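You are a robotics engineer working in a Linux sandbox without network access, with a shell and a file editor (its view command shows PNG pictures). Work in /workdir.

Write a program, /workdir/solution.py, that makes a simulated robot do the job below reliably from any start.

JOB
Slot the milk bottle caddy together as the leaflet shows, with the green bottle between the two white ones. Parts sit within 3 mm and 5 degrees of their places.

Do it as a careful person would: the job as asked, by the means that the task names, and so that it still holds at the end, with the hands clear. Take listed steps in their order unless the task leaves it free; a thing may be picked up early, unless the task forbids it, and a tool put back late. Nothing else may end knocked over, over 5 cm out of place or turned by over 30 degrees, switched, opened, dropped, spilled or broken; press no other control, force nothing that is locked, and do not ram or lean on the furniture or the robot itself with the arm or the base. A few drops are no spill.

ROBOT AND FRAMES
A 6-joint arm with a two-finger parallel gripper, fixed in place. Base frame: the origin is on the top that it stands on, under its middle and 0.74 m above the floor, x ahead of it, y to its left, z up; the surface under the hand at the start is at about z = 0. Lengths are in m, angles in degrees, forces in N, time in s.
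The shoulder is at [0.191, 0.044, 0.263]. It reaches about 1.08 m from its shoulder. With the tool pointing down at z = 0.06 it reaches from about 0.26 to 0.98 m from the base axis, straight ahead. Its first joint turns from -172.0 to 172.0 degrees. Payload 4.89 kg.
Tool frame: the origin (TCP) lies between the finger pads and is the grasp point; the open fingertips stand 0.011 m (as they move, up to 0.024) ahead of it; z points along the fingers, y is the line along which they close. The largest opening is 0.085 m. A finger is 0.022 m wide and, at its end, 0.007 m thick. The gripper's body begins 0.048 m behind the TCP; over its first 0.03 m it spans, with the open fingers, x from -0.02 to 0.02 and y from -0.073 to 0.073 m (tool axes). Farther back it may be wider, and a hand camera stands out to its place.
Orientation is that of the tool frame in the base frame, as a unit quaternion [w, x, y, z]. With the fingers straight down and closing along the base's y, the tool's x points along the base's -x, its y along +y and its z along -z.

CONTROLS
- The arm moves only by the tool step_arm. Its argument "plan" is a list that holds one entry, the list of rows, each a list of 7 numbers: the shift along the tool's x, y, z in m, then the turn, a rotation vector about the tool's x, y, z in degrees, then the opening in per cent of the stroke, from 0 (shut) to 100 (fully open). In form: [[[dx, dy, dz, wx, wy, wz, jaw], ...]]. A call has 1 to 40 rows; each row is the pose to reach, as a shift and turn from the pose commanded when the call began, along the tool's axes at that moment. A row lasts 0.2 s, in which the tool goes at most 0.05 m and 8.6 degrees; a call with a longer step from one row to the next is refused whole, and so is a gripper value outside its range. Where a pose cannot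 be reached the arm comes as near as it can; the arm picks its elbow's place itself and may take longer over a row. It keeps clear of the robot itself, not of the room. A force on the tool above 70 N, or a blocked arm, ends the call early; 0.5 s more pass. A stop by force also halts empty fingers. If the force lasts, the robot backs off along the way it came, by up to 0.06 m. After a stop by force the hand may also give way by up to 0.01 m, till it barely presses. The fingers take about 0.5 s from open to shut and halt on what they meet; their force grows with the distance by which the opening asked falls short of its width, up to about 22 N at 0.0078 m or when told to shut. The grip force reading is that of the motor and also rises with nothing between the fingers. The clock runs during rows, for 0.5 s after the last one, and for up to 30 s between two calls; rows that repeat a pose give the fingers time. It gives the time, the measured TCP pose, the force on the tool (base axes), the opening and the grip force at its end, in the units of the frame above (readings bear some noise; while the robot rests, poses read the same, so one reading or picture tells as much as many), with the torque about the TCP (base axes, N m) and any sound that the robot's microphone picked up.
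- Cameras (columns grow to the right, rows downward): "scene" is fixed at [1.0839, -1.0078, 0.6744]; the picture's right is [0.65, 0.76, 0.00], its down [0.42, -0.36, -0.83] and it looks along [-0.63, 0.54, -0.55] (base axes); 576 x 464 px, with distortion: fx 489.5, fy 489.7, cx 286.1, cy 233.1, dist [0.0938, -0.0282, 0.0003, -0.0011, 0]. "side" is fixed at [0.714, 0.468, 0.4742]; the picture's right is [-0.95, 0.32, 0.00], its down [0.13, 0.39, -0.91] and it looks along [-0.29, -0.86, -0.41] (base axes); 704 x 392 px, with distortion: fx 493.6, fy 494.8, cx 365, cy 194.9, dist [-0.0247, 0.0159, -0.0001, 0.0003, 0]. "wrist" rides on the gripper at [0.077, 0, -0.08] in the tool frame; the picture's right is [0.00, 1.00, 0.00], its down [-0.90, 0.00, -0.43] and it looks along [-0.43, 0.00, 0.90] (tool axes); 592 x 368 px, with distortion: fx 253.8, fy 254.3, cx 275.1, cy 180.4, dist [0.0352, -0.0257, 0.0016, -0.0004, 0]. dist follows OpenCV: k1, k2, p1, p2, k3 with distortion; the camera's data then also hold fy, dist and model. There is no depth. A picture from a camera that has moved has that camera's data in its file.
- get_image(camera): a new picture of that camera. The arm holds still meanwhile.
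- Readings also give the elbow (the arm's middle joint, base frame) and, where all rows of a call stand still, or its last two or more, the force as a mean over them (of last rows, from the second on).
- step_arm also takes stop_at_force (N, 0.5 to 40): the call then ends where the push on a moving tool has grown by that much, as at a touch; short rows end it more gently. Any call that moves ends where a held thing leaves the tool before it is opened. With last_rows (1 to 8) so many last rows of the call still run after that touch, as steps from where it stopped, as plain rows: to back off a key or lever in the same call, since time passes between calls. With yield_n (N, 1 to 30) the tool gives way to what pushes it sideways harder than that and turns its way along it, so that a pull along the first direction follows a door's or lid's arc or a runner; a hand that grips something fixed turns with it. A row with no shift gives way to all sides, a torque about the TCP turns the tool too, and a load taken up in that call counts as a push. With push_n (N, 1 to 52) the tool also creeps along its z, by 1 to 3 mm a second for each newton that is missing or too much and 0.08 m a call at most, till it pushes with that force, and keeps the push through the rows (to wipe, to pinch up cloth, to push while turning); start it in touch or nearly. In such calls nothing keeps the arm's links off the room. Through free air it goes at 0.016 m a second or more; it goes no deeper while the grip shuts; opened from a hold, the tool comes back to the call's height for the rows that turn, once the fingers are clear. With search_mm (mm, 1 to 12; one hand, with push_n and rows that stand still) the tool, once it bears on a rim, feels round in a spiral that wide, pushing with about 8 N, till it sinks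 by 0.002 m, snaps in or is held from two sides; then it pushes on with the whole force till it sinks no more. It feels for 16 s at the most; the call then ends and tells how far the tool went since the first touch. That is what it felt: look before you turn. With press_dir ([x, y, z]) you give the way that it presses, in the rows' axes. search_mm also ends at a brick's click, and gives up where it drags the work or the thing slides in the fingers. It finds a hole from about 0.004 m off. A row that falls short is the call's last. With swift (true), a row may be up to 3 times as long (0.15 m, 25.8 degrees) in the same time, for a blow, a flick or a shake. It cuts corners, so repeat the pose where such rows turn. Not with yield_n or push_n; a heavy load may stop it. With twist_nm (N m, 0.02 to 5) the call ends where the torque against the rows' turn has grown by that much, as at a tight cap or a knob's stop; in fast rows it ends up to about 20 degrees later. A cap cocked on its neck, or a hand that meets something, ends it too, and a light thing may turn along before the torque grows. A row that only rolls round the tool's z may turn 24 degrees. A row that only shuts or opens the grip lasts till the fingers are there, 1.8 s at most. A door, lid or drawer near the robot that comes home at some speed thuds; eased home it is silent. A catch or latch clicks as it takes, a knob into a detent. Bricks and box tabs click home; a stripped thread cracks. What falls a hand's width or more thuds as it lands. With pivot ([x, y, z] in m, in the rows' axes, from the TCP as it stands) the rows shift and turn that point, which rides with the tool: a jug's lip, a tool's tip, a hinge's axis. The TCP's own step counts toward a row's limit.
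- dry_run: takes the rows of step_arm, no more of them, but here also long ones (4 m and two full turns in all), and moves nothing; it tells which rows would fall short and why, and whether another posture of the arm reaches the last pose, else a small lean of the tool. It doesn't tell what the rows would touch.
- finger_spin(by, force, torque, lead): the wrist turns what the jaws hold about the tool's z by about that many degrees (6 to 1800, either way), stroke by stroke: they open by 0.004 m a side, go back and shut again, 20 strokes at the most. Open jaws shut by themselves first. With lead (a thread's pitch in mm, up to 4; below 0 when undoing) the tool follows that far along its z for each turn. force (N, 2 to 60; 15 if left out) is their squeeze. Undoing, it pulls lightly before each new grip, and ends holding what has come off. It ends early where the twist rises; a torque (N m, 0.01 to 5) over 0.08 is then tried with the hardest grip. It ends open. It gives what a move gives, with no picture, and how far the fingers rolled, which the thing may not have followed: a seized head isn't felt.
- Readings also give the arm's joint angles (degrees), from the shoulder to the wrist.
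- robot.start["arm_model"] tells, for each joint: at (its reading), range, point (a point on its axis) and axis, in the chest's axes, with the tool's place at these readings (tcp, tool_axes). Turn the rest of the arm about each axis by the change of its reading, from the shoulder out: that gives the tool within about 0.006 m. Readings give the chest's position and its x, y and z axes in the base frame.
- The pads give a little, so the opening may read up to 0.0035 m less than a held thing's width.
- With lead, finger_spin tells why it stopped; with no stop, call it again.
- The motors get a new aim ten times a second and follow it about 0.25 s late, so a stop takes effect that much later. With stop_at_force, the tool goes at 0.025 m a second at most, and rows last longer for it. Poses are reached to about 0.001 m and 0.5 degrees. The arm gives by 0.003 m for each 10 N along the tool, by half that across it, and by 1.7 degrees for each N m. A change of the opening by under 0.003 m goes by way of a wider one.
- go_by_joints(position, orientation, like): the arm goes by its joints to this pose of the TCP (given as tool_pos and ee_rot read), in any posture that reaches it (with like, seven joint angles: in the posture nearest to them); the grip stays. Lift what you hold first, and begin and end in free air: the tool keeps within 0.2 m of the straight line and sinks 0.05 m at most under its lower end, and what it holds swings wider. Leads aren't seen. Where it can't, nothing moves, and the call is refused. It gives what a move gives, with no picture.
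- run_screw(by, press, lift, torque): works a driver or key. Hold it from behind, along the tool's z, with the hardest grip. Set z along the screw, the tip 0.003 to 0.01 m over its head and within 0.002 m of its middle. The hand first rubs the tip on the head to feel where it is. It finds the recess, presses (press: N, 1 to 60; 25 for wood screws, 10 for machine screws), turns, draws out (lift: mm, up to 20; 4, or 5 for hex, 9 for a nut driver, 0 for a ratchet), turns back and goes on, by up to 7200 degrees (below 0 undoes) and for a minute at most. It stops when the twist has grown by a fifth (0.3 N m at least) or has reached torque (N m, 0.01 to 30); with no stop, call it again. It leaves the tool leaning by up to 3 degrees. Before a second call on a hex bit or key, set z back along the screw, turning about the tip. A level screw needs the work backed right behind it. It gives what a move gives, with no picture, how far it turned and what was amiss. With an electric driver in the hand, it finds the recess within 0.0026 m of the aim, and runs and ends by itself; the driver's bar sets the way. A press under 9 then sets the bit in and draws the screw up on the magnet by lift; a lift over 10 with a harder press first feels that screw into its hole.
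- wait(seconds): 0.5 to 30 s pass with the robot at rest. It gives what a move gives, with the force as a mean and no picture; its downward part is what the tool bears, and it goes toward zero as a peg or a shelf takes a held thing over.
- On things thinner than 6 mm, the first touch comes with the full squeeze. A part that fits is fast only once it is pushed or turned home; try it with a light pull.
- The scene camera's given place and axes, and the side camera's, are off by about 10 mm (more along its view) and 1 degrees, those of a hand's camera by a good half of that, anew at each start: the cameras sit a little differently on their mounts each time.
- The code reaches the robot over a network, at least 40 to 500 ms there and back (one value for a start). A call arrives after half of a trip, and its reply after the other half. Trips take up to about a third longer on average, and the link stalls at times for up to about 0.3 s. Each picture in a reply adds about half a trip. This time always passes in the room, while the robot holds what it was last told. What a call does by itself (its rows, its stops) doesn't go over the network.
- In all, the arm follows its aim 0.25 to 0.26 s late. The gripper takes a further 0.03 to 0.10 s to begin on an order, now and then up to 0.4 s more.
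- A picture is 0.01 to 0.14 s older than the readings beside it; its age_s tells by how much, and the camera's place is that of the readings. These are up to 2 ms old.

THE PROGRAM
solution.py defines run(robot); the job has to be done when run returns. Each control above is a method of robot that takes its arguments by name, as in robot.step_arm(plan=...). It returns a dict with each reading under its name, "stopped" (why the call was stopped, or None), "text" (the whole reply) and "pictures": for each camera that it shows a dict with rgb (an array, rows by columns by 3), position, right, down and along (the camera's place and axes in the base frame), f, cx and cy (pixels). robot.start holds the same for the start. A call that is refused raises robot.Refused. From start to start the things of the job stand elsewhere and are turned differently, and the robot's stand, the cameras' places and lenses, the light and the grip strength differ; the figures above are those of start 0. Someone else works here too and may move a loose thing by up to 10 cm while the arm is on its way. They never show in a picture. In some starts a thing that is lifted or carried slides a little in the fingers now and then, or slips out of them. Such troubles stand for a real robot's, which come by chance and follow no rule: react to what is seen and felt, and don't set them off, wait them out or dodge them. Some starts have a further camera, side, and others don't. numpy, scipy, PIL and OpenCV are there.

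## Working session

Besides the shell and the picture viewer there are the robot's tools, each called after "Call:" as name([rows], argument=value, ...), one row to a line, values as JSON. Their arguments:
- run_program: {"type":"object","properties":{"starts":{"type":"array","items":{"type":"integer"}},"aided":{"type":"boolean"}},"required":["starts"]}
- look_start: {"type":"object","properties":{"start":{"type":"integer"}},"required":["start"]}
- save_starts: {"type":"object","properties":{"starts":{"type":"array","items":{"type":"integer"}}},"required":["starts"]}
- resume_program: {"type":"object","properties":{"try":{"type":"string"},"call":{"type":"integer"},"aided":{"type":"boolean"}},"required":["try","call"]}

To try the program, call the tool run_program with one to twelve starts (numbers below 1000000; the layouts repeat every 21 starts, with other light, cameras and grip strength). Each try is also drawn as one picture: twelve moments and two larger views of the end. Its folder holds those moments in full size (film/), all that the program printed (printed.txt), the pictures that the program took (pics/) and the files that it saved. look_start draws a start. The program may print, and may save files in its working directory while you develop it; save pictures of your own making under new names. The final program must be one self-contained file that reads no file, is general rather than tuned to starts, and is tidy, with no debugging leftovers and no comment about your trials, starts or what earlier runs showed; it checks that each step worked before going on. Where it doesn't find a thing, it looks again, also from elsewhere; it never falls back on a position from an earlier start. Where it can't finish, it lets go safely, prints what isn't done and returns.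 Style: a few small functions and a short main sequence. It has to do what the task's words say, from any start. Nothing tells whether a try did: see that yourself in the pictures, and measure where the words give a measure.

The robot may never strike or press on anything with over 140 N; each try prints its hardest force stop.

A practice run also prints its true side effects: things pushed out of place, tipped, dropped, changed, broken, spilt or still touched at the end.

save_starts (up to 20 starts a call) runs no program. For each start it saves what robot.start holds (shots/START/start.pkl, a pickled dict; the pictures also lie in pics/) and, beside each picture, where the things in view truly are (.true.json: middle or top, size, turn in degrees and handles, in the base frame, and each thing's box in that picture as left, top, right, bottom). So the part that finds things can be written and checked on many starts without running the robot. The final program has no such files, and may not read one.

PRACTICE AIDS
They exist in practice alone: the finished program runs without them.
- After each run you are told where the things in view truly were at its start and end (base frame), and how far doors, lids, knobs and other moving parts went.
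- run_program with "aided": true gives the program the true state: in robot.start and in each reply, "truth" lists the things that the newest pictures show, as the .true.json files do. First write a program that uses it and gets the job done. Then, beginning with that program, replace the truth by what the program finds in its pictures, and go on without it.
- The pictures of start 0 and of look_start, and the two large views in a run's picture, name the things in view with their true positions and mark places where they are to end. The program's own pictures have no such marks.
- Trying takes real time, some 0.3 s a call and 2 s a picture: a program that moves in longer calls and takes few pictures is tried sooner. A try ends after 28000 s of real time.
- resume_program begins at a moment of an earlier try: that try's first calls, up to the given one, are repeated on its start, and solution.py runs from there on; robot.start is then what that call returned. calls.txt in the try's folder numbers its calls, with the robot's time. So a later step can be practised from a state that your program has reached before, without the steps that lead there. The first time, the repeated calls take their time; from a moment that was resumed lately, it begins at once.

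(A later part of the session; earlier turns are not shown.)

Call:
run_program(starts=[7,12], aided=true)

```text
start 7: the program ran to its end; ended at 70 s after 30 calls; force stops 0; side effects: none; picture: runs/014_start7/film.png
truly, at the start (base frame, m): caddy floor middle [0.364, -0.418, 0.009], turned 74.0 degrees; caddy end board middle [0.357, -0.786, 0.01], turned 96.0 degrees; caddy side rail middle [0.393, -0.062, 0.024], turned 175.0 degrees; caddy end board middle [0.344, -0.659, 0.01], turned 96.0 degrees; caddy side rail middle [0.398, -0.002, 0.024], turned 175.0 degrees; caddy handle middle [0.387, -0.129, 0.015], turned 175.0 degrees; white milk bottle middle [0.511, -0.616, 0.054], turned -53.0 degrees; green milk bottle middle [0.514, -0.792, 0.054], turned -174.0 degrees; white milk bottle middle [0.506, -0.708, 0.054], turned -174.0 degrees; caddy leaflet middle [0.049, -0.447, 0.133], turned 81.0 degrees; caddy rail tray middle [0.394, -0.042, 0.009], turned 85.0 degrees
truly, at the end (base frame, m): caddy floor middle [0.364, -0.418, 0.009], turned 74.0 degrees; caddy end board middle [0.357, -0.786, 0.01], turned 96.0 degrees; caddy side rail middle [0.393, -0.062, 0.024], turned 175.0 degrees; caddy end board middle [0.344, -0.659, 0.01], turned 96.0 degrees; caddy side rail middle [0.398, -0.002, 0.024], turned 175.0 degrees; caddy handle middle [0.387, -0.129, 0.015], turned 175.0 degrees; white milk bottle middle [0.511, -0.616, 0.054], turned -53.0 degrees; green milk bottle middle [0.514, -0.792, 0.054], turned -174.0 degrees; white milk bottle middle [0.506, -0.708, 0.054], turned -174.0 degrees; caddy board tray middle [0.411, -0.717, 0.007], turned 96.0 degrees; caddy leaflet middle [0.049, -0.447, 0.133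], turned 81.0 degrees
Traceback (most recent call last):
  File "solution.py", line 1286, in run
    _run(REC)
    ~~~~^^^^^
  File "solution.py", line 1188, in run
    seats = job.assemble(kind, colour, seats)
  File "solution.py", line 1315, in _a
    return _asm(self, kind, colour, seats)
  File "solution.py", line 1157, in assemble
    self.transfer(part, seat, spare)
    ~~~~~~~~~~~~~^^^^^^^^^^^^^^^^^^^
  File "solution.py", line 1138, in transfer
    self.pick(part, way.grasp)
    ~~~~~~~~~^^^^^^^^^^^^^^^^^
  File "solution.py", line 1254, in g
    r = f(self, *a, **k)
  File "solution.py", line 1036, in pick
    hand.settle(backed(T, 22 if T[2, 2] < -0.3 else 42), np.array([(0, 0, 0.02)]), away(T))
    ~~~~~~~~~~~^^^^^^^^^^^^^^^^^^^^^^^^^^^^^^^^^^^^^^^^^^^^^^^^^^^^^^^^^^^^^^^^^^^^^^^^^^^^
TypeError: _s() takes 3 positional arguments but 4 were given

calls 31 t 69 cpu 18

start 12: the program ran to its end; ended at 56 s after 30 calls; force stops 0; side effects: none; picture: runs/014_start12/film.png
truly, at the start (base frame, m): caddy floor middle [0.29, -0.42, 0.009], turned 70.0 degrees; caddy end board middle [0.28, -0.853, 0.01], turned 83.0 degrees; caddy side rail middle [0.324, -0.103, 0.024], turned 166.0 degrees; caddy end board middle [0.296, -0.726, 0.01], turned 83.0 degrees; caddy side rail middle [0.339, -0.045, 0.024], turned 166.0 degrees; caddy handle middle [0.468, -0.425, 0.011], turned -114.0 degrees; white milk bottle middle [0.464, -0.711, 0.054], turned -84.0 degrees; green milk bottle middle [0.415, -0.891, 0.054], turned 79.0 degrees; white milk bottle middle [0.443, -0.809, 0.054], turned 173.0 degrees; caddy leaflet middle [-0.005, -0.427, 0.133], turned 79.0 degrees; caddy board tray middle [0.349, -0.797, 0.007], turned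 83.0 degrees
truly, at the end (base frame, m): caddy floor middle [0.29, -0.42, 0.009], turned 70.0 degrees; caddy end board middle [0.28, -0.853, 0.01], turned 83.0 degrees; caddy side rail middle [0.324, -0.103, 0.024], turned 166.0 degrees; caddy end board middle [0.296, -0.726, 0.01], turned 83.0 degrees; caddy side rail middle [0.339, -0.045, 0.024], turned 166.0 degrees; caddy handle middle [0.468, -0.425, 0.011], turned -114.0 degrees; white milk bottle middle [0.464, -0.711, 0.054], turned -84.0 degrees; green milk bottle middle [0.415, -0.891, 0.054], turned 79.0 degrees; white milk bottle middle [0.443, -0.809, 0.054], turned 173.0 degrees; caddy board tray middle [0.349, -0.797, 0.007], turned 83.0 degrees; caddy leaflet middle [-0.005, -0.427, 0.133], turned 79.0 degrees
Traceback (most recent call last):
  File "solution.py", line 1286, in run
    _run(REC)
    ~~~~^^^^^
  File "solution.py", line 1188, in run
    seats = job.assemble(kind, colour, seats)
  File "solution.py", line 1315, in _a
    return _asm(self, kind, colour, seats)
  File "solution.py", line 1157, in assemble
    self.transfer(part, seat, spare)
    ~~~~~~~~~~~~~^^^^^^^^^^^^^^^^^^^
  File "solution.py", line 1138, in transfer
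    self.pick(part, way.grasp)
    ~~~~~~~~~^^^^^^^^^^^^^^^^^
  File "solution.py", line 1254, in g
    r = f(self, *a, **k)
  File "solution.py", line 1036, in pick
    hand.settle(backed(T, 22 if T[2, 2] < -0.3 else 42), np.array([(0, 0, 0.02)]), away(T))
    ~~~~~~~~~~~^^^^^^^^^^^^^^^^^^^^^^^^^^^^^^^^^^^^^^^^^^^^^^^^^^^^^^^^^^^^^^^^^^^^^^^^^^^^
TypeError: _s() takes 3 positional arguments but 4 were given

calls 31 t 56 cpu 17
```

```bash
cd /workdir && ls && cat build.sh && cat dev/tail.py && cat dev/drop.py && wc -l src/*.py
```

```text
__pycache__
build.sh
dev
pics
runs
shots
solution.py
src
start0
#!/bin/sh
cd /workdir
cat src/[a-y]_*.py > solution.py
[ "$1" = dev ] && cat dev/tail.py >> solution.py
[ -n "$2" ] && sed "s/DROPLIST/'$2'.split()/" dev/drop.py >> solution.py
python3 -m py_compile solution.py && wc -l solution.py


# ======================= development only
import pickle, time, traceback
np.set_printoptions(precision=1, suppress=True, linewidth=200)
_run, _T = run, open('trace.txt', 'w')
class Recorder:
    def __init__(s, robot):
        s.r, s.start, s.Refused, s.log, s.truth, s.t = robot, robot.start, robot.Refused, [('start', {}, robot.start)], [], 0
    def __getattr__(s, name):
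        def call(**kw):
            r = getattr(s.r, name)(**kw)
            e = dict(r)
            if name == 'get_image':
                s.truth = r.get('truth', [])
                e['pictures'] = {c: dict(p, rgb=cv2.imencode('.png', p['rgb'])[1]) for c, p in r['pictures'].items()}
            s.t = r.get('t', s.t)
            s.log.append((name, kw, e))
            if r.get('stopped') and 'as much as was asked' not in r['stopped']: say('   stop', r['stopped'][:90], r.get('ft_force'))
            snd = [l for l in r.get('text', '').split('\n') if 'sound' in l or 'heard' in l]
            if snd: say('   SOUND', snd)
            return r
        return call
def say(*a):
    print(f'[{len(REC.log) - 1} {REC.t:.0f}]', *a, file=_T, flush=True)
NAMES = {'floor': 'caddy floor', 'board': 'caddy end board', 'rail': 'caddy side rail', 'handle': 'caddy handle'}
def err(p):
    c = (p.T @ (mm(z=73) if p.kind == 'board' else MIDDLE[p.kind]))[:3, 3]
    ts = [t for t in REC.truth if t['name'] == NAMES.get(p.kind, f'{p.colour} milk bottle')]
    if not ts: return f'{p.kind}@{c * 1000}'
    t = min(ts, key=lambda t: length(c - t['centre']))
    yaw = (np.degrees(np.arctan2(p.T[1, 0], p.T[0, 0])) - t['yaw'] + 90) % 180 - 90
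    return f"{p.kind} err {(c - t['centre']) * 1000} yaw {0 if p.kind == 'bottle' else yaw:.1f} tilt {np.degrees(np.arccos(min(1, p.T[2, 2]))):.1f}/{t['tilt']}"
_fit = fit
SCORES = []
def fit(parts, views, others, spread, frame=None, reach=10):
    m, s = _fit(parts, views, others, spread, frame, reach)
    c = parts[0].middle
    SCORES.append(f'{s:.2f} d{(apply(m, c) - c) * 1000} r{np.degrees(length(rotvec(m))):.1f}')
    FITS.append((len(REC.log) - 1, [(p.kind, p.colour, p.T.copy()) for p in parts], [v.call for v in views],
                 [(p.kind, p.colour, p.T.copy()) for p in others], spread, frame, reach, m, s))
    return m, s
FITS, STATES = [], []
_look = Hand.look
def _l(self):
    v = _look(self); v.call = len(REC.log) - 1
    return v
Hand.look = _l
_slook = Scene.look
def _sl(self):
    v = _slook(self)
    STATES.append((v.call, [(p.kind, p.colour, p.T.copy()) for p in self.things()], self.held and (self.held.kind, self.held.colour, self.held.T.copy()), self.hand.fix.copy(), self.hand.white))
    return v
Scene.look = _sl
def wrap(cls, name, before=None, after=None):
    f = getattr(cls, name)
    def g(self, *a, **k):
        if before: say(name, before(self, *a, **k))
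        try:
            r = f(self, *a, **k)
        except Exception as e:
            say(name, 'raised', repr(e)); raise
        if after: say(name, '->', after(self, r, *a, **k))
        return r
    setattr(cls, name, g)
wrap(Scene, 'refit', after=lambda s, r, p, *a: f'{SCORES[-1]} {err(p)}')
wrap(Scene, 'refit_caddy', after=lambda s, r, *a: f'{SCORES[-1]} {err(s.floor)}')
wrap(Scene, 'refit_held', after=lambda s, r, *a: f'{SCORES[-1]} {err(s.held)} gap {s.hand.gap}')
wrap(Scene, 'search', before=lambda s, p, *a: f'{p.colour} {p.kind}', after=lambda s, r, p, *a: err(p.at(r)))
wrap(Scene, 'measure_camera', after=lambda s, r: f'{r} fix {s.hand.fix[:3, 3] * 1000} leaflets {len(s.leaflets)}')
wrap(Scene, 'survey', after=lambda s, r: [f'{p.kind}{p.middle * 1000}' for p in s.caddy + s.loose])
wrap(Job, 'plan', after=lambda s, r, p, *a: f"{p.kind} cost {r.cost:.2f} g{[i for i, g in enumerate(grasps(p.kind)) if g is r.grasp]} stage {r.stage is not None}")
wrap(Job, 'pick', before=lambda s, p, g: f'==== {p.colour} {p.kind}')
wrap(Job, 'let_go', before=lambda s: '')
wrap(Job, 'check', before=lambda s: '')
_feel = Hand.feel
def _f(self, shift, force):
    T = shift @ self.T; _feel(self, shift, force)
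    say(f"feel left {(self.T - T)[:3, 3] * 1000} r {np.degrees(rotvec(self.T @ inv(T)))} gap {self.gap}")
Hand.feel = _f
_settle = Hand.settle
def _s(self, T, points):
    n = len(REC.log); _settle(self, T, points)
    say('settle', len(REC.log) - n, ((apply(self.T, points) - apply(T, points)) * 1000).ravel())
Hand.settle = _s
def run(robot):
    global REC
    REC = Recorder(robot)
    REC.log[0] = ('start', {}, {k: v for k, v in robot.start.items() if k != 'pictures'})
    t0 = time.process_time()
    try:
        _run(REC)
    except Exception:
        print(traceback.format_exc()[-900:])
    finally:
        print(f'calls {len(REC.log)} t {REC.t:.0f} cpu {time.process_time() - t0:.0f}')
        pickle.dump(REC.log, open('log.pkl', 'wb')); pickle.dump((STATES, FITS), open('fits.pkl', 'wb'))


# practice fixture: lets go of parts in mid-air so that picking them up again can be tried
DROPS = DROPLIST
_rng = np.random.default_rng(int(time.time()))
_hover = Job.hover_over
def _h(self, goals, height):
    k = self.held.kind
    if k in DROPS and abs(goals[0][2, 2]) > 0.5 and not getattr(self.held, 'dropped', 0):
        DROPS.remove(k); self.held.dropped = 1
        for _ in range(200):
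            a, b = self.held.middle, self.floor.middle
            shift = (b - a) * (1, 1, 0) * _rng.uniform(0.1, 0.8) + (*_rng.normal(size=2) * 0.03, _rng.uniform(0.0, 0.04))
            T = pose(self.hand.T[:3, 3] + shift) @ turn('z', _rng.uniform(-30, 30)) @ turn('x', _rng.uniform(-25, 25)) @ pose(R=self.hand.T[:3, :3])
            p = self.carried(T)
            if slack([T], self.hand.gap, self.things(self.held), self.carried())[0] > 0.5 and 0.28 < p.middle[0] < 0.46 and room(p.at(pose(-UP * (room(p.balls, []).min() - 0.01)) @ p.T).balls, [q for q in self.things(self.held) if q.kind != 'blocks']).min() > 0.004: break
        self.go(T); self.hand.open(self.hand.gap + 0.02); self.hand.open(0)
        say('DROPPED', k); self.check_grip()
    return _hover(self, goals, height)
Job.hover_over = _h
_asm = Job.assemble
def _a(self, kind, colour, seats):
    try:
        return _asm(self, kind, colour, seats)
    except Stuck as e:
        print('STUCK', e); say('STUCK', e); self.let_go()
        self.loose.remove(min((p for p in self.loose if (p.kind, p.colour) == (kind, colour)), key=lambda p: -getattr(p, 'dropped', 0)))
        return seats[1:]
Job.assemble = _a
   62 src/a_geo.py
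  172 src/b_shapes.py
  169 src/c_vision.py
  128 src/d_find.py
  184 src/e_ways.py
   68 src/f_hand.py
  411 src/g_job.py
 1194 total
```

```bash
cd /workdir && cat src/a_geo.py src/b_shapes.py src/c_vision.py src/d_find.py
```

```text
"""Slots the milk bottle caddy together: floor, end boards, side rails, bottles, handle.

Every part is found by fitting its edges to pictures of the wrist camera, whose
place on the hand is first measured on the caddy's floor. Poses are 4 x 4 matrices.
"""
from collections import namedtuple
from contextlib import suppress
from copy import copy
from functools import lru_cache
from itertools import combinations, product, takewhile

import cv2
import numpy as np
from numpy.linalg import inv
from scipy.sparse.csgraph import dijkstra
from scipy.spatial.transform import Rotation


# ---------------------------------------------------------------- poses

UP = np.array([0, 0, 1.0])


def pose(p=(0, 0, 0), R=np.eye(3)):
    T = np.eye(4)
    T[:3, :3], T[:3, 3] = R, p
    return T


def mm(x=0.0, y=0.0, z=0.0):
    return pose(np.array([x, y, z]) / 1000)


def turn(axis, degrees):
    return pose(R=cv2.Rodrigues(np.radians(degrees) * np.eye(3)['xyz'.index(axis)])[0])


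def twist(v):
    """The pose for a shift (m) and a rotation vector (rad)."""
    return pose(v[:3], cv2.Rodrigues(np.array(v[3:6], float))[0])


def rotvec(T):
    return Rotation.from_matrix(T[:3, :3]).as_rotvec()


def apply(T, X):
    return X @ T[:3, :3].T + T[:3, 3]


def length(v):
    return np.linalg.norm(v, axis=-1)


def unit(v):
    return v / np.maximum(length(v), 1e-12)[..., None]


def ramp(x, low, high):
    return np.clip((x - low) / (high - low), 0, 1)


# ---------------------------------------------------------------- the parts' shapes (mm)

def mirrored(half):
    return half + [(-x, y) for x, y in half[::-1]]


def bar_outline(height, notch):
    return mirrored([(92.6, 0), (92.6, notch), (105.4, notch), (105.4, 0), (120, 0),
                     (120, height - 3), (117, height)])


def rim_edges(outline, level, side, hole=False):
    """Samples along the edge of a flat face: point, tangent, both faces' normals, sharpness."""
    rows, corners = [], np.c_[outline, np.full(len(outline), level)]
    for a, b in zip(corners, np.roll(corners, -1, 0)):
        along, count = unit(b - a), max(1, round(length(b - a) / 4))
        wall = np.cross(along, (0, 0, -1 if hole else 1))
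        rows += [[*(a + (b - a) * (i + 0.5) / count), *along, 0, 0, side, *wall, 1] for i in range(count)]
    return rows


def plate_edges(outline, low, high):
    rows = rim_edges(outline, low, -1) + rim_edges(outline, high, 1)
    corners = np.c_[outline, np.zeros(len(outline))]
    for a, b, c in zip(np.roll(corners, 1, 0), corners, np.roll(corners, -1, 0)):
        if np.cross(b - a, c - b)[2] > 0:
            walls = unit(np.cross([b - a, c - b], (0, 0, 1)))
            rows += [[*b[:2], z, 0, 0, 1, *walls.ravel(), 1] for z in np.linspace(low + 2, high - 2, 3)]
    return rows


def upright_edges(outline, thickness):
    rows = np.array(plate_edges(outline, -thickness / 2, thickness / 2))
    return np.c_[apply(turn('x', 90), rows[:, :12].reshape(-1, 3)).reshape(-1, 12), rows[:, 12]]


def hole_edges(outline):
    """A bevelled rim shows its top where the eye looks over it, and its foot where the eye sees the wall."""
    top = np.array(rim_edges(outline, 18, 1, hole=True))
    foot, wall = top.copy(), top[:, 9:12]
    foot[:, :3], foot[:, 6:9], top[:, 12] = top[:, :3] + 0.7 * wall - (0, 0, 1.6), wall, 0.5
    return [*top, *foot]


def floor_edges():
    rows = plate_edges(mirrored([(120, -47), (120, 47)]), 0, 18)
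    circle = 27.2 * np.exp(2j * np.pi * np.arange(30) / 30)
    for x in (-60, 0, 60):
        rows += hole_edges(np.c_[circle.real + x, circle.imag])
    for x in (-99, 99):
        rows += hole_edges(np.add(mirrored([(7, -26), (7, 26)]), (x, 0)))
    return rows


def bottle_edges():
    profile = np.array([(0, 0), (22, 0), (25.2, 3), (25.2, 56), (24, 64), (17.5, 79), (17.5, 100), (14, 100), (14, 90)])
    steps = np.diff(profile, axis=0)
    normals = unit(np.c_[steps[:, 1], np.zeros(len(steps)), -steps[:, 0]])
    rows = [[r, 0, z, 0, 1, 0, *normals[i], *normals[i + 1], z == 100]
            for i, (r, z) in enumerate(profile[1:-1]) if z != 79]
    for (r, z), step, n in list(zip(profile, steps, normals))[2:5]:
        facets = [apply(turn('z', a), n) for a in (-5, 5)]
        count = round(length(step) / 4)
        rows += [[r + s * step[0], 0, z + s * step[1], *unit(np.insert(step, 1, 0)), *facets[0], *facets[1], 0]
                 for s in (np.arange(count) + 0.5) / count]
    rows = np.array(rows)
    return np.vstack([np.c_[apply(turn('z', a), rows[:, :12].reshape(-1, 3)).reshape(-1, 12), rows[:, 12]]
                      for a in range(0, 360, 10)])


def box(x, y, z, rounding=0):
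    """A box from its ranges: middle, half sizes and the radius of its upright corners, in m."""
    ranges = np.array([x, y, z])
    return np.r_[ranges.mean(1), np.ptp(ranges, axis=1) / 2, rounding] / 1000


BOARD_OUTLINE = mirrored([(25, 0), (25, 12), (47, 12), (47, 64), (38, 64), (38, 44), (29, 44), (29, 66),
                          (18, 100), (18, 143), (15, 146), (6.4, 146), (6.4, 130)])
EDGES = {'floor': np.array(floor_edges()), 'board': upright_edges(BOARD_OUTLINE, 12),
         'rail': upright_edges(bar_outline(40, 20), 8), 'handle': upright_edges(bar_outline(22, 10), 12),
         'bottle': bottle_edges()}
BOXES = {
    'floor': [box((-120, 120), (-47, 47), (0, 18))],
    'board': [box(x, (-6, 6), z) for x, z in [
        ((-25, 25), (0, 12)), ((-47, 47), (12, 44)), ((-47, -38), (44, 64)), ((38, 47), (44, 64)),
        ((-29, 29), (44, 70)), ((-24, 24), (70, 90)), ((-18, 18), (90, 146))]],
    'rail': [box((-120, 120), (-4, 4), (0, 40))],
    'handle': [box((-120, 120), (-6, 6), (0, 22))],
    'bottle': [box((-25, 25), (-25, 25), (0, 72), 25), box((-18, 18), (-18, 18), (72, 100), 18)],
    'blocks': [box((x - 8, x + 8), (-13, 13), (0, 14)) for x in (-60, 60)],
    'leaflet': [box((-215, 215), (-2, 2), (0, 330))],
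    'stand': [box((-200, 175), (-225, 225), (0, 120)), box((-165, -35), (-235, -105), (0, 1500), 65)],
}
MIDDLE = {'floor': mm(z=9), 'board': mm(z=60), 'rail': mm(z=20), 'handle': mm(z=11), 'bottle': mm(z=50)}


@lru_cache(None)
def part_balls(kind):
    """Balls (x, y, z, radius) that fill a part."""
    balls = []
    for b in BOXES[kind]:
        r = b[3:6].min()
        axes = [np.linspace(c - h + r, c + h - r, int(2 * (h - r) / max(r, 0.012)) + 1 + (h > r))
                for c, h in zip(b[:3], b[3:6])]
        balls += [(*p, r) for p in product(*axes)]
    return np.array(balls)


def moved(T, balls):
    return np.c_[apply(T, balls[:, :3]), balls[:, 3]]


def room(balls, parts):
    """The gap between each ball and the nearest part or the table."""
    return np.min([balls[:, 2]] + [p.distance(balls[:, :3]) for p in parts], axis=0) - balls[:, 3]


class Part:
    def __init__(self, kind, T, colour=None):
        self.kind, self.T, self.colour, self.boxes = kind, T, colour, np.array(BOXES[kind])

    def at(self, T):
        return Part(self.kind, T, self.colour)

    @property
    def middle(self):
        return (self.T @ MIDDLE[self.kind])[:3, 3]

    @property
    def balls(self):
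        return moved(self.T, part_balls(self.kind))

    def distance(self, X):
        """Signed distance of points from the part."""
        b = self.boxes
        q = np.abs(apply(inv(self.T), X)[:, None] - b[:, :3]) - b[:, 3:6]
        flat = q[..., :2] + b[:, 6:]
        d = np.stack([length(np.maximum(flat, 0)) + np.minimum(flat.max(-1), 0) - b[:, 6], q[..., 2]], -1)
        return (length(np.maximum(d, 0)) + np.minimum(d.max(-1), 0)).min(1)

    def overlaps(self, other):
        return other.distance(self.middle[None])[0] < 0.004

    def hides(self, X, eye, grow):
        """Whether the part, grown by this much, stands between the eye and the points."""
        b, back = self.boxes, inv(self.T)
        half = b[:, 3:6] + grow - 0.25 * b[:, 6:] * (1, 1, 0)
        start, ray = apply(back, eye), apply(back, X)[:, None] - apply(back, eye) + 1e-9
        a, c = (b[:, :3] - half - start) / ray, (b[:, :3] + half - start) / ray
        enter, leave = np.minimum(a, c).max(-1), np.maximum(a, c).min(-1)
        return ((enter < leave) & (enter < 1) & (leave > 0)).any(1)


def tip(gap):
    """How far the fingertips stand ahead of the tool point at this opening."""
    return np.sqrt(0.057 ** 2 - (gap / 2 - 0.005) ** 2) - 0.0322


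@lru_cache(None)
def hand_balls(gap):
    """The gripper and its camera as balls (x, y, z, radius) in the tool's frame."""
    g, t = gap * 500, tip(gap) * 1000
    side = [(x, g + 3.5, t - 3.5 - z, 3.5) for x in (-7.5, 0, 7.5) for z in (0, 7)]
    side += [(x, g + 6.5, t - z, 6.5) for x in (-5, 5) for z in (13, 22, 31)]
    side += [(x, g + 7, t - 44, 8) for x in (-7, 7)]
    side += [(0, y, z, 9) for y, z in np.linspace((g + 22, t - 47), (60, -78), 6)]
    side += [(x, y, z, 8) for x in (-12, 12) for y, z in np.linspace((g + 6, t - 52), (16, -56), 3)]
    side += [(0, 22, -68, 21), (0, 45, -84, 14), (-43, 8, -88, 12), (-43, 8, -105, 12), (77, 4, -96, 20)]
    body = [(0, 0, z, 40) for z in range(-115, -260, -24)] + [(50, 0, -112, 10)]
    return np.array(side + [(x, -y, z, r) for x, y, z, r in side] + body) / 1000


# ---------------------------------------------------------------- seeing

MOUNT = mm(76.6, 0, -80) @ turn('y', -25.46) @ turn('z', 90)
Trace = namedtuple('Trace', 'view points pixels normals offsets weights')


class View:
    """A picture of the wrist camera. Its given place is corrected by `fix`."""

    def __init__(self, picture, gap, fix, white=None):
        axes = np.array([picture['right'], picture['down'], picture['along']]).T
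        self.given = pose(picture['position'], Rotation.from_matrix(axes).as_matrix())
        self.focal = np.array([picture['f'], picture['fy']])
        self.centre, self.dist = np.array([picture['cx'], picture['cy']]), np.array(picture['dist'])
        self.raw, self.gap, self.held = picture['rgb'], max(gap, 0), []
        self.adjust(fix, np.full(3, 160) if white is None else white)

    def adjust(self, fix, white):
        self.T, self.rgb = self.given @ fix, (self.raw / white).astype(np.float32)
        self.clear = np.ones(self.raw.shape[:2], np.float32)
        balls = hand_balls(round(self.gap, 3))
        X = apply(self.given @ inv(MOUNT), balls[:, :3])
        for u, depth, r in zip(self.project(X), apply(inv(self.T), X)[:, 2], balls[:, 3]):
            if depth > 0.04:
                cv2.circle(self.clear, u.astype(int).tolist(), int(self.focal[0] * (r + 0.002) / depth), 0, -1)

    def project(self, X, camera=None):
        q = apply(inv(self.T if camera is None else camera), X)
        x, y = np.moveaxis(q[..., :2] / np.maximum(q[..., 2:], 1e-4), -1, 0)
        k1, k2, p1, p2, k3 = self.dist
        r = np.minimum(x * x + y * y, 2.5)
        g = 1 + r * (k1 + r * (k2 + r * k3)) + 2 * np.clip(p1 * y + p2 * x, -0.01, 0.01)
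        return np.stack([x * g + p2 * r, y * g + p1 * r], -1) * self.focal + self.centre

    def colours(self, u):
        return cv2.remap(self.rgb, u.astype(np.float32), None, cv2.INTER_CUBIC, borderMode=cv2.BORDER_REPLICATE)

    def shows(self, u):
        inside = ((u > 2) & (u < np.array(self.clear.shape[::-1]) - 3)).all(-1)
        column, row = np.moveaxis(np.where(inside[..., None], u, 0).astype(int), -1, 0)
        return inside & (self.clear[row, column] > 0)


def table_colour(views):
    pixels = np.vstack([v.raw[:200:4, ::4].reshape(-1, 3) for v in views]).astype(float)
    light = pixels.sum(1)
    return np.median(pixels[(light > np.percentile(light, 55)) & (light < np.percentile(light, 90))], axis=0)


def likeness(rgb, colour):
    """From 0 to 1: how well pixels, scaled so that the table is white, suit a part's colour."""
    r, g, b = np.moveaxis(np.maximum(rgb, 0), -1, 0)
    warm, green = (r - b) / (r + b + 0.04), (2 * g - r - b) / (2 * g + r + b + 0.08)
    if colour == 'green':
        return ramp(green, 0.04, 0.1)
    if colour == 'white':
        return ramp(warm, 0.2, 0.13) * ramp(green, 0.07, 0.04) * ramp(g, 0.15, 0.3) * (0.5 + ramp(warm, 0, 0.03) / 2)
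    return ramp(warm, 0.08, 0.2)


def visible_edges(part, eye):
    """Points and tangents (part's frame) of the edges that face the eye; on its outline, also the way out."""
    X, along, first, second, sharp = np.split(EDGES[part.kind], [3, 6, 9, 12], axis=1)
    rays = unit(apply(inv(part.T), eye) - X / 1000)
    facing = np.sort([(first * rays).sum(1), (second * rays).sum(1)], axis=0)
    grazing = 0.1 * sharp[:, 0]
    outline = (facing[0] < grazing) & (facing[1] > grazing)
    keep = outline | (facing[0] > grazing) & (sharp[:, 0] == 1)
    out = unit(first + second)
    return ((X - 0.3 * sharp * out) / 1000)[keep], along[keep], (out * outline[:, None])[keep]


def trace(view, part, others, reach):
    """Looks across each visible edge of a part, up to `reach` pixels, for steps in colour."""
    eye = view.T[:3, 3]
    X, along, out = visible_edges(part, eye)
    W = apply(part.T, X)
    keep = view.shows(view.project(W)) & ~part.hides(W, eye, -0.002)
    for other in others + view.held:
        keep &= ~other.hides(W, eye, 0.0005)
    if keep.sum() < 3:
        return None
    W, along, out = W[keep], along[keep] @ part.T[:3, :3].T, out[keep] @ part.T[:3, :3].T
    u = view.project(W)
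    t = unit(view.project(W + 1e-4 * along) - u)
    n = t[:, ::-1] * (1, -1)
    n *= np.where(((view.project(W + 1e-4 * out) - u) * n).sum(1) < 0, -1, 1)[:, None]
    s = np.arange(-reach - 2, reach + 2.1, 0.5)
    strip = np.mean([view.colours((u + k * t)[:, None] + s[:, None] * n[:, None]) for k in (-1, 0, 1)], axis=0)
    slope = length(strip[:, 2:] - strip[:, :-2])
    before, here, after = slope[:, 2:-4], slope[:, 3:-3], slope[:, 4:-2]
    offsets = s[4:-4] + 0.25 * (before - after) / np.minimum(before - 2 * here + after, -1e-6)
    alike = likeness(strip, part.colour)
    beyond = np.where(out.any(1)[:, None], 1 - 0.5 * alike[:, 8:], alike[:, 8:])
    weights = ((here > before) & (here >= after)) * here ** 2 / (here ** 2 + 0.07 ** 2) * alike[:, :-8] * beyond
    best = np.argsort(-weights, axis=1)[:, :4]
    return Trace(view, W, u, n, np.take_along_axis(offsets, best, 1), np.take_along_axis(weights, best, 1))


def agreement(traces, width=0.8):
    """The share of the expected edges that are seen in their place."""
    seen = [(t.weights * np.exp(-0.5 * (t.offsets / width) ** 2)).max(1) for t in traces if t]
    return np.concatenate(seen).sum() / (sum(map(len, seen)) + 15) if seen else 0.0


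def best_step(traces, predict, now, widths, starts):
    """Moves the unknowns (in standard deviations of their prior) to where the edges agree best."""
    J = np.vstack([np.array([((predict(t, 0.01 * e) - t.pixels) * t.normals).sum(1) / 0.01
                             for e in np.eye(len(now))]).T for t in traces])
    every = len(J) // 400 + 1 if starts > 1 else 1
    offsets, weights = (np.vstack(a)[::every] for a in ([t.offsets for t in traces], [t.weights for t in traces]))
    J, trust = J[::every], every / 1.5 ** 2
    steps = np.random.default_rng(0).normal(size=(starts, len(now))) * (np.arange(starts) > 0)[:, None]
    for width in widths:
        w = weights * np.exp(-0.5 * ((offsets - (steps @ J.T)[..., None]) / width) ** 2)
        support = w.max(-1).sum(-1) * every / 3 - ((steps + now) ** 2).sum(1) / 2
        w = w ** 2 / (w.sum(-1, keepdims=True) + 0.05) * trust
        A = (J.T * w.sum(-1)[:, None]) @ J + np.eye(len(now))
        steps = np.linalg.solve(A, ((w * offsets).sum(-1) @ J - now)[..., None])[..., 0]
    return now + steps[support.argmax()]


def fit(parts, views, others, spread, frame=None, reach=10):
    """The rigid motion that best lays parts on their edges in the views, and their agreement there.

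    `spread` tells how far they may have shifted (mm) along and turned (degrees) about the axes of `frame`.
    """
    frame = pose(parts[0].middle) if frame is None else frame
    scale, now = np.r_[np.divide(spread[:3], 1000), np.radians(spread[3:])], np.zeros(6)

    def motion(d):
        return frame @ twist(d * scale) @ inv(frame)

    def traces(pixels):
        group = [p.at(motion(now) @ p.T) for p in parts]
        found = [trace(v, p, others + [q for q in group if q is not p], pixels) for v in views for p in group]
        return [t for t in found if t]

    def predict(t, d):
        return t.view.project(apply(motion(now + d) @ inv(motion(now)), t.points))

    for pixels, widths, starts in ((reach, (3, 2, 2, 1.5, 1.5, 1, 1, 1), 60), (3, (1.2, 1, 0.8, 0.8), 1), (2, (0.7,) * 3, 1)):
        found = traces(pixels)
        if found:
            now = best_step(found, predict, now, widths, starts)
    return motion(now), agreement(traces(2))


def calibrate(floor, views, others, fix, white):
    """Fits the camera's place on the hand together with the floor's pose. Returns the new `fix`."""
    scale = np.r_[0.006, 0.006, 0.008, np.radians([0.7] * 3), 0.015, 0.015, 0.0003, np.radians([0.02, 0.02, 3])]
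    start, now = floor.T, np.zeros(12)

    def unknowns(d):
        return fix @ twist((d * scale)[:6]), start @ twist((d * scale)[6:])

    def predict(t, d):
        camera, T = unknowns(now + d)
        return t.view.project(apply(T @ inv(floor.T), t.points), t.view.given @ camera)

    for pixels, starts in ((24, 60), (10, 20), (4, 1), (2, 1), (2, 1)):
        found = [t for t in (trace(v, floor, others, pixels) for v in views) if t]
        now = best_step(found, predict, now, np.geomspace(pixels / 3, max(0.7, pixels / 12), 10), starts)
        camera, floor.T = unknowns(now)
        for view in views:
            view.adjust(camera, white)
    return camera


# ---------------------------------------------------------------- finding things

CELL = 0.002
SEEN = 0.3
TABLE = (0.1, 0.62, -1.06, 0.16)
FLAT = turn('x', 90)
# How a part can rest: its pose on the support, and the height (mm) of the outline seen from above.
RESTS = {'floor': [(mm(), 18)], 'board': [(mm(z=6) @ FLAT, 12)],
         'rail': [(mm(), 40), (mm(z=4) @ FLAT, 8)],
         'handle': [(mm(), 22), (mm(z=6) @ FLAT, 12)],
         'bottle': [(mm(), 100), (mm(z=25) @ FLAT, 25)]}


def level_grid(area, level, cell):
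    x, y = np.meshgrid(np.arange(*area[:2], cell), np.arange(*area[2:], cell), indexing='ij')
    return np.dstack([x, y, np.full_like(x, level)])


def edge_maps(views, colour, grid):
    """For 24 directions: how clearly a thing of this colour ends that way at each cell of a level grid."""
    maps, total = np.zeros((24, *grid.shape[:2]), np.float32), 0
    for view in views:
        u = view.project(grid)
        weight = (view.shows(u) * (unit(view.T[:3, 3] - grid)[..., 2] ** 3)).astype(np.float32)
        rgb = cv2.GaussianBlur(view.colours(u), (0, 0), 0.6)
        gx, gy = np.gradient(rgb, axis=(0, 1))
        xx, yy, xy = ((a * b).sum(-1) for a, b in ((gx, gx), (gy, gy), (gx, gy)))
        alike, gain = likeness(rgb, colour), weight / (xx + yy + 0.05 ** 2)
        for k, a in enumerate(np.radians(np.arange(0, 360, 15, dtype=np.float32))):
            inside = np.roll(alike, (round(1.2 * np.cos(a)), round(1.2 * np.sin(a))), (0, 1))
            maps[k] += np.maximum((xx - yy) * np.cos(2 * a) + 2 * xy * np.sin(2 * a), 0) * gain * inside
        total = total + weight
    return [cv2.GaussianBlur(m / (total + 0.3), (0, 0), 0.8) for m in maps]


def guesses(views, part, level, area, count):
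    """The best places and turns for the outline, at height `level`, of a part that rests over the origin."""
    grid, pad = level_grid(area, level, CELL), 70
    maps = [np.pad(m, pad) for m in edge_maps(views, part.colour, grid)]
    X, _, out = visible_edges(part, np.array([0, 0, 10.0]))
    X, out = apply(part.T, X), out @ part.T[:3, :3].T
    keep = np.flatnonzero((abs(X[:, 2] - level) < 0.003) & (length(out[:, :2]) > 0.3))
    keep = keep[::len(keep) // 90 + 1]
    spots, ways = (X[keep, :2] @ (1, 1j)) / CELL, np.angle(out[keep, :2] @ (1, 1j), deg=True)
    upright = part.T[2, 2] > 0.9
    best, yaws = np.zeros(grid.shape[:2]), np.zeros(grid.shape[:2])
    for yaw in range(0, 360 if not upright else 1 if part.kind == 'bottle' else 180, 2):
        score = np.zeros(grid.shape[:2], np.float32)
        for spot, way in zip(spots * np.exp(1j * np.radians(yaw)) + pad * (1 + 1j), ways + yaw):
            i, j = round(spot.real), round(spot.imag)
            score += maps[round(way / 15) % 24][i:i + score.shape[0], j:j + score.shape[1]]
        yaws, best = np.where(score > best, yaw, yaws), np.maximum(score, best)
    peaks = np.argwhere((best > 0) & (best == cv2.dilate(best, np.ones((13, 13)))))
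    peaks = sorted(map(tuple, peaks), key=lambda at: -best[at])[:count]
    return [part.at(pose(grid[at] * (1, 1, 0)) @ turn('z', yaws[at]) @ part.T) for at in peaks]


def best_views(views, part, others, count):
    def worth(view):
        t = trace(view, part, others, 1)
        return len(t.points) * unit(view.T[:3, 3] - part.middle)[2] ** 2 if t else 0
    return sorted(views, key=worth, reverse=True)[:count]


def resting(views, kind, colour, area=TABLE, rests=1, supports=(2,)):
    """Guesses at where parts of a kind rest, on supports of these heights (mm)."""
    parts = []
    for (T, level), support in product(RESTS[kind][:rests], supports):
        T = pose(-(T @ MIDDLE[kind])[:3, 3] * (1, 1, 0)) @ mm(z=support) @ T
        parts += guesses(views, Part(kind, T, colour), (support + level) / 1000, area, 6)
    return parts


def confirmed(parts, views, others, spread=(4, 4, 3, 1, 1, 2)):
    """Those guesses that the pictures bear out and that lie apart from all else, fitted, the clearest first."""
    rated, found = [], []
    for part in parts:
        motion, score = fit([part], best_views(views, part, others, 3), others, spread)
        rated.append((score, part.at(motion @ part.T)))
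    for score, part in sorted(rated, key=lambda r: -r[0]):
        if score > SEEN and not any(part.overlaps(p) for p in others + found if p.kind in EDGES):
            found.append(part)
    return found


def printed_points(views):
    """Points in space where features match between two views."""
    sift, seen, points = cv2.SIFT_create(), [], [np.zeros((0, 3))]
    for view in views:
        spots, marks = sift.detectAndCompute(view.raw, view.clear.astype(np.uint8))
        if len(spots) > 2:
            flat = (np.array([s.pt for s in spots]) - view.centre) / view.focal
            flat = cv2.undistortPoints(flat[:, None], np.eye(3), view.dist)[:, 0]
            seen.append((view.T[:3, 3], unit(np.c_[flat, np.ones(len(flat))]) @ view.T[:3, :3].T, marks))
    for (p, rays_p, marks_p), (q, rays_q, marks_q) in combinations(seen, 2):
        pairs = [a for a, b in cv2.BFMatcher().knnMatch(marks_p, marks_q, 2) if a.distance < 0.75 * b.distance]
        a, b = rays_p[[m.queryIdx for m in pairs]], rays_q[[m.trainIdx for m in pairs]]
        n = np.cross(a, b)
        reach = (np.cross(q - p, b) * n).sum(1) / np.maximum(length(n), 0.1) ** 2
        points.append((p + reach[:, None] * a)[(abs(unit(n) @ (q - p)) < 0.005) & (length(n) > 0.1) & (reach > 0.1)])
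    return np.vstack(points)


def find_leaflet(views):
    """The leaning sheet as an obstacle, wide enough for wherever its unseen sides may end."""
    X = printed_points(views)
    X = X[(X[:, 2] > 0.03) & (X[:, 2] < 0.3)]
    rng, best = np.random.default_rng(0), X[:0]
    for _ in range(2000 if len(X) > 20 else 0):
        a, b, c = rng.choice(X, 3, replace=False)
        n = unit(np.cross(b - a, c - a))
        near = X[abs((X - a) @ n) < 0.005]
        if 0.4 < abs(n[2]) < 0.8 and len(near) > len(best):
            best = near
    if len(best) < 20:
        return None
    middle = best.mean(0)
    normal = np.linalg.svd(best - middle, full_matrices=False)[2][2]
    normal *= -np.sign(normal[2])
    across = unit(np.cross(normal, (0, 0, 1)))
    slope = np.cross(across, normal)
    leaflet = Part('leaflet', pose(middle - slope * middle[2] / slope[2], np.array([across, normal, slope]).T))
    low, high = np.percentile((best - middle) @ across, (1, 99))
    leaflet.T = leaflet.T @ pose(((low + high) / 2, 0, 0))
    leaflet.boxes[0, 3] = max(0.215, 0.4 - (high - low) / 2)
    return leaflet
```

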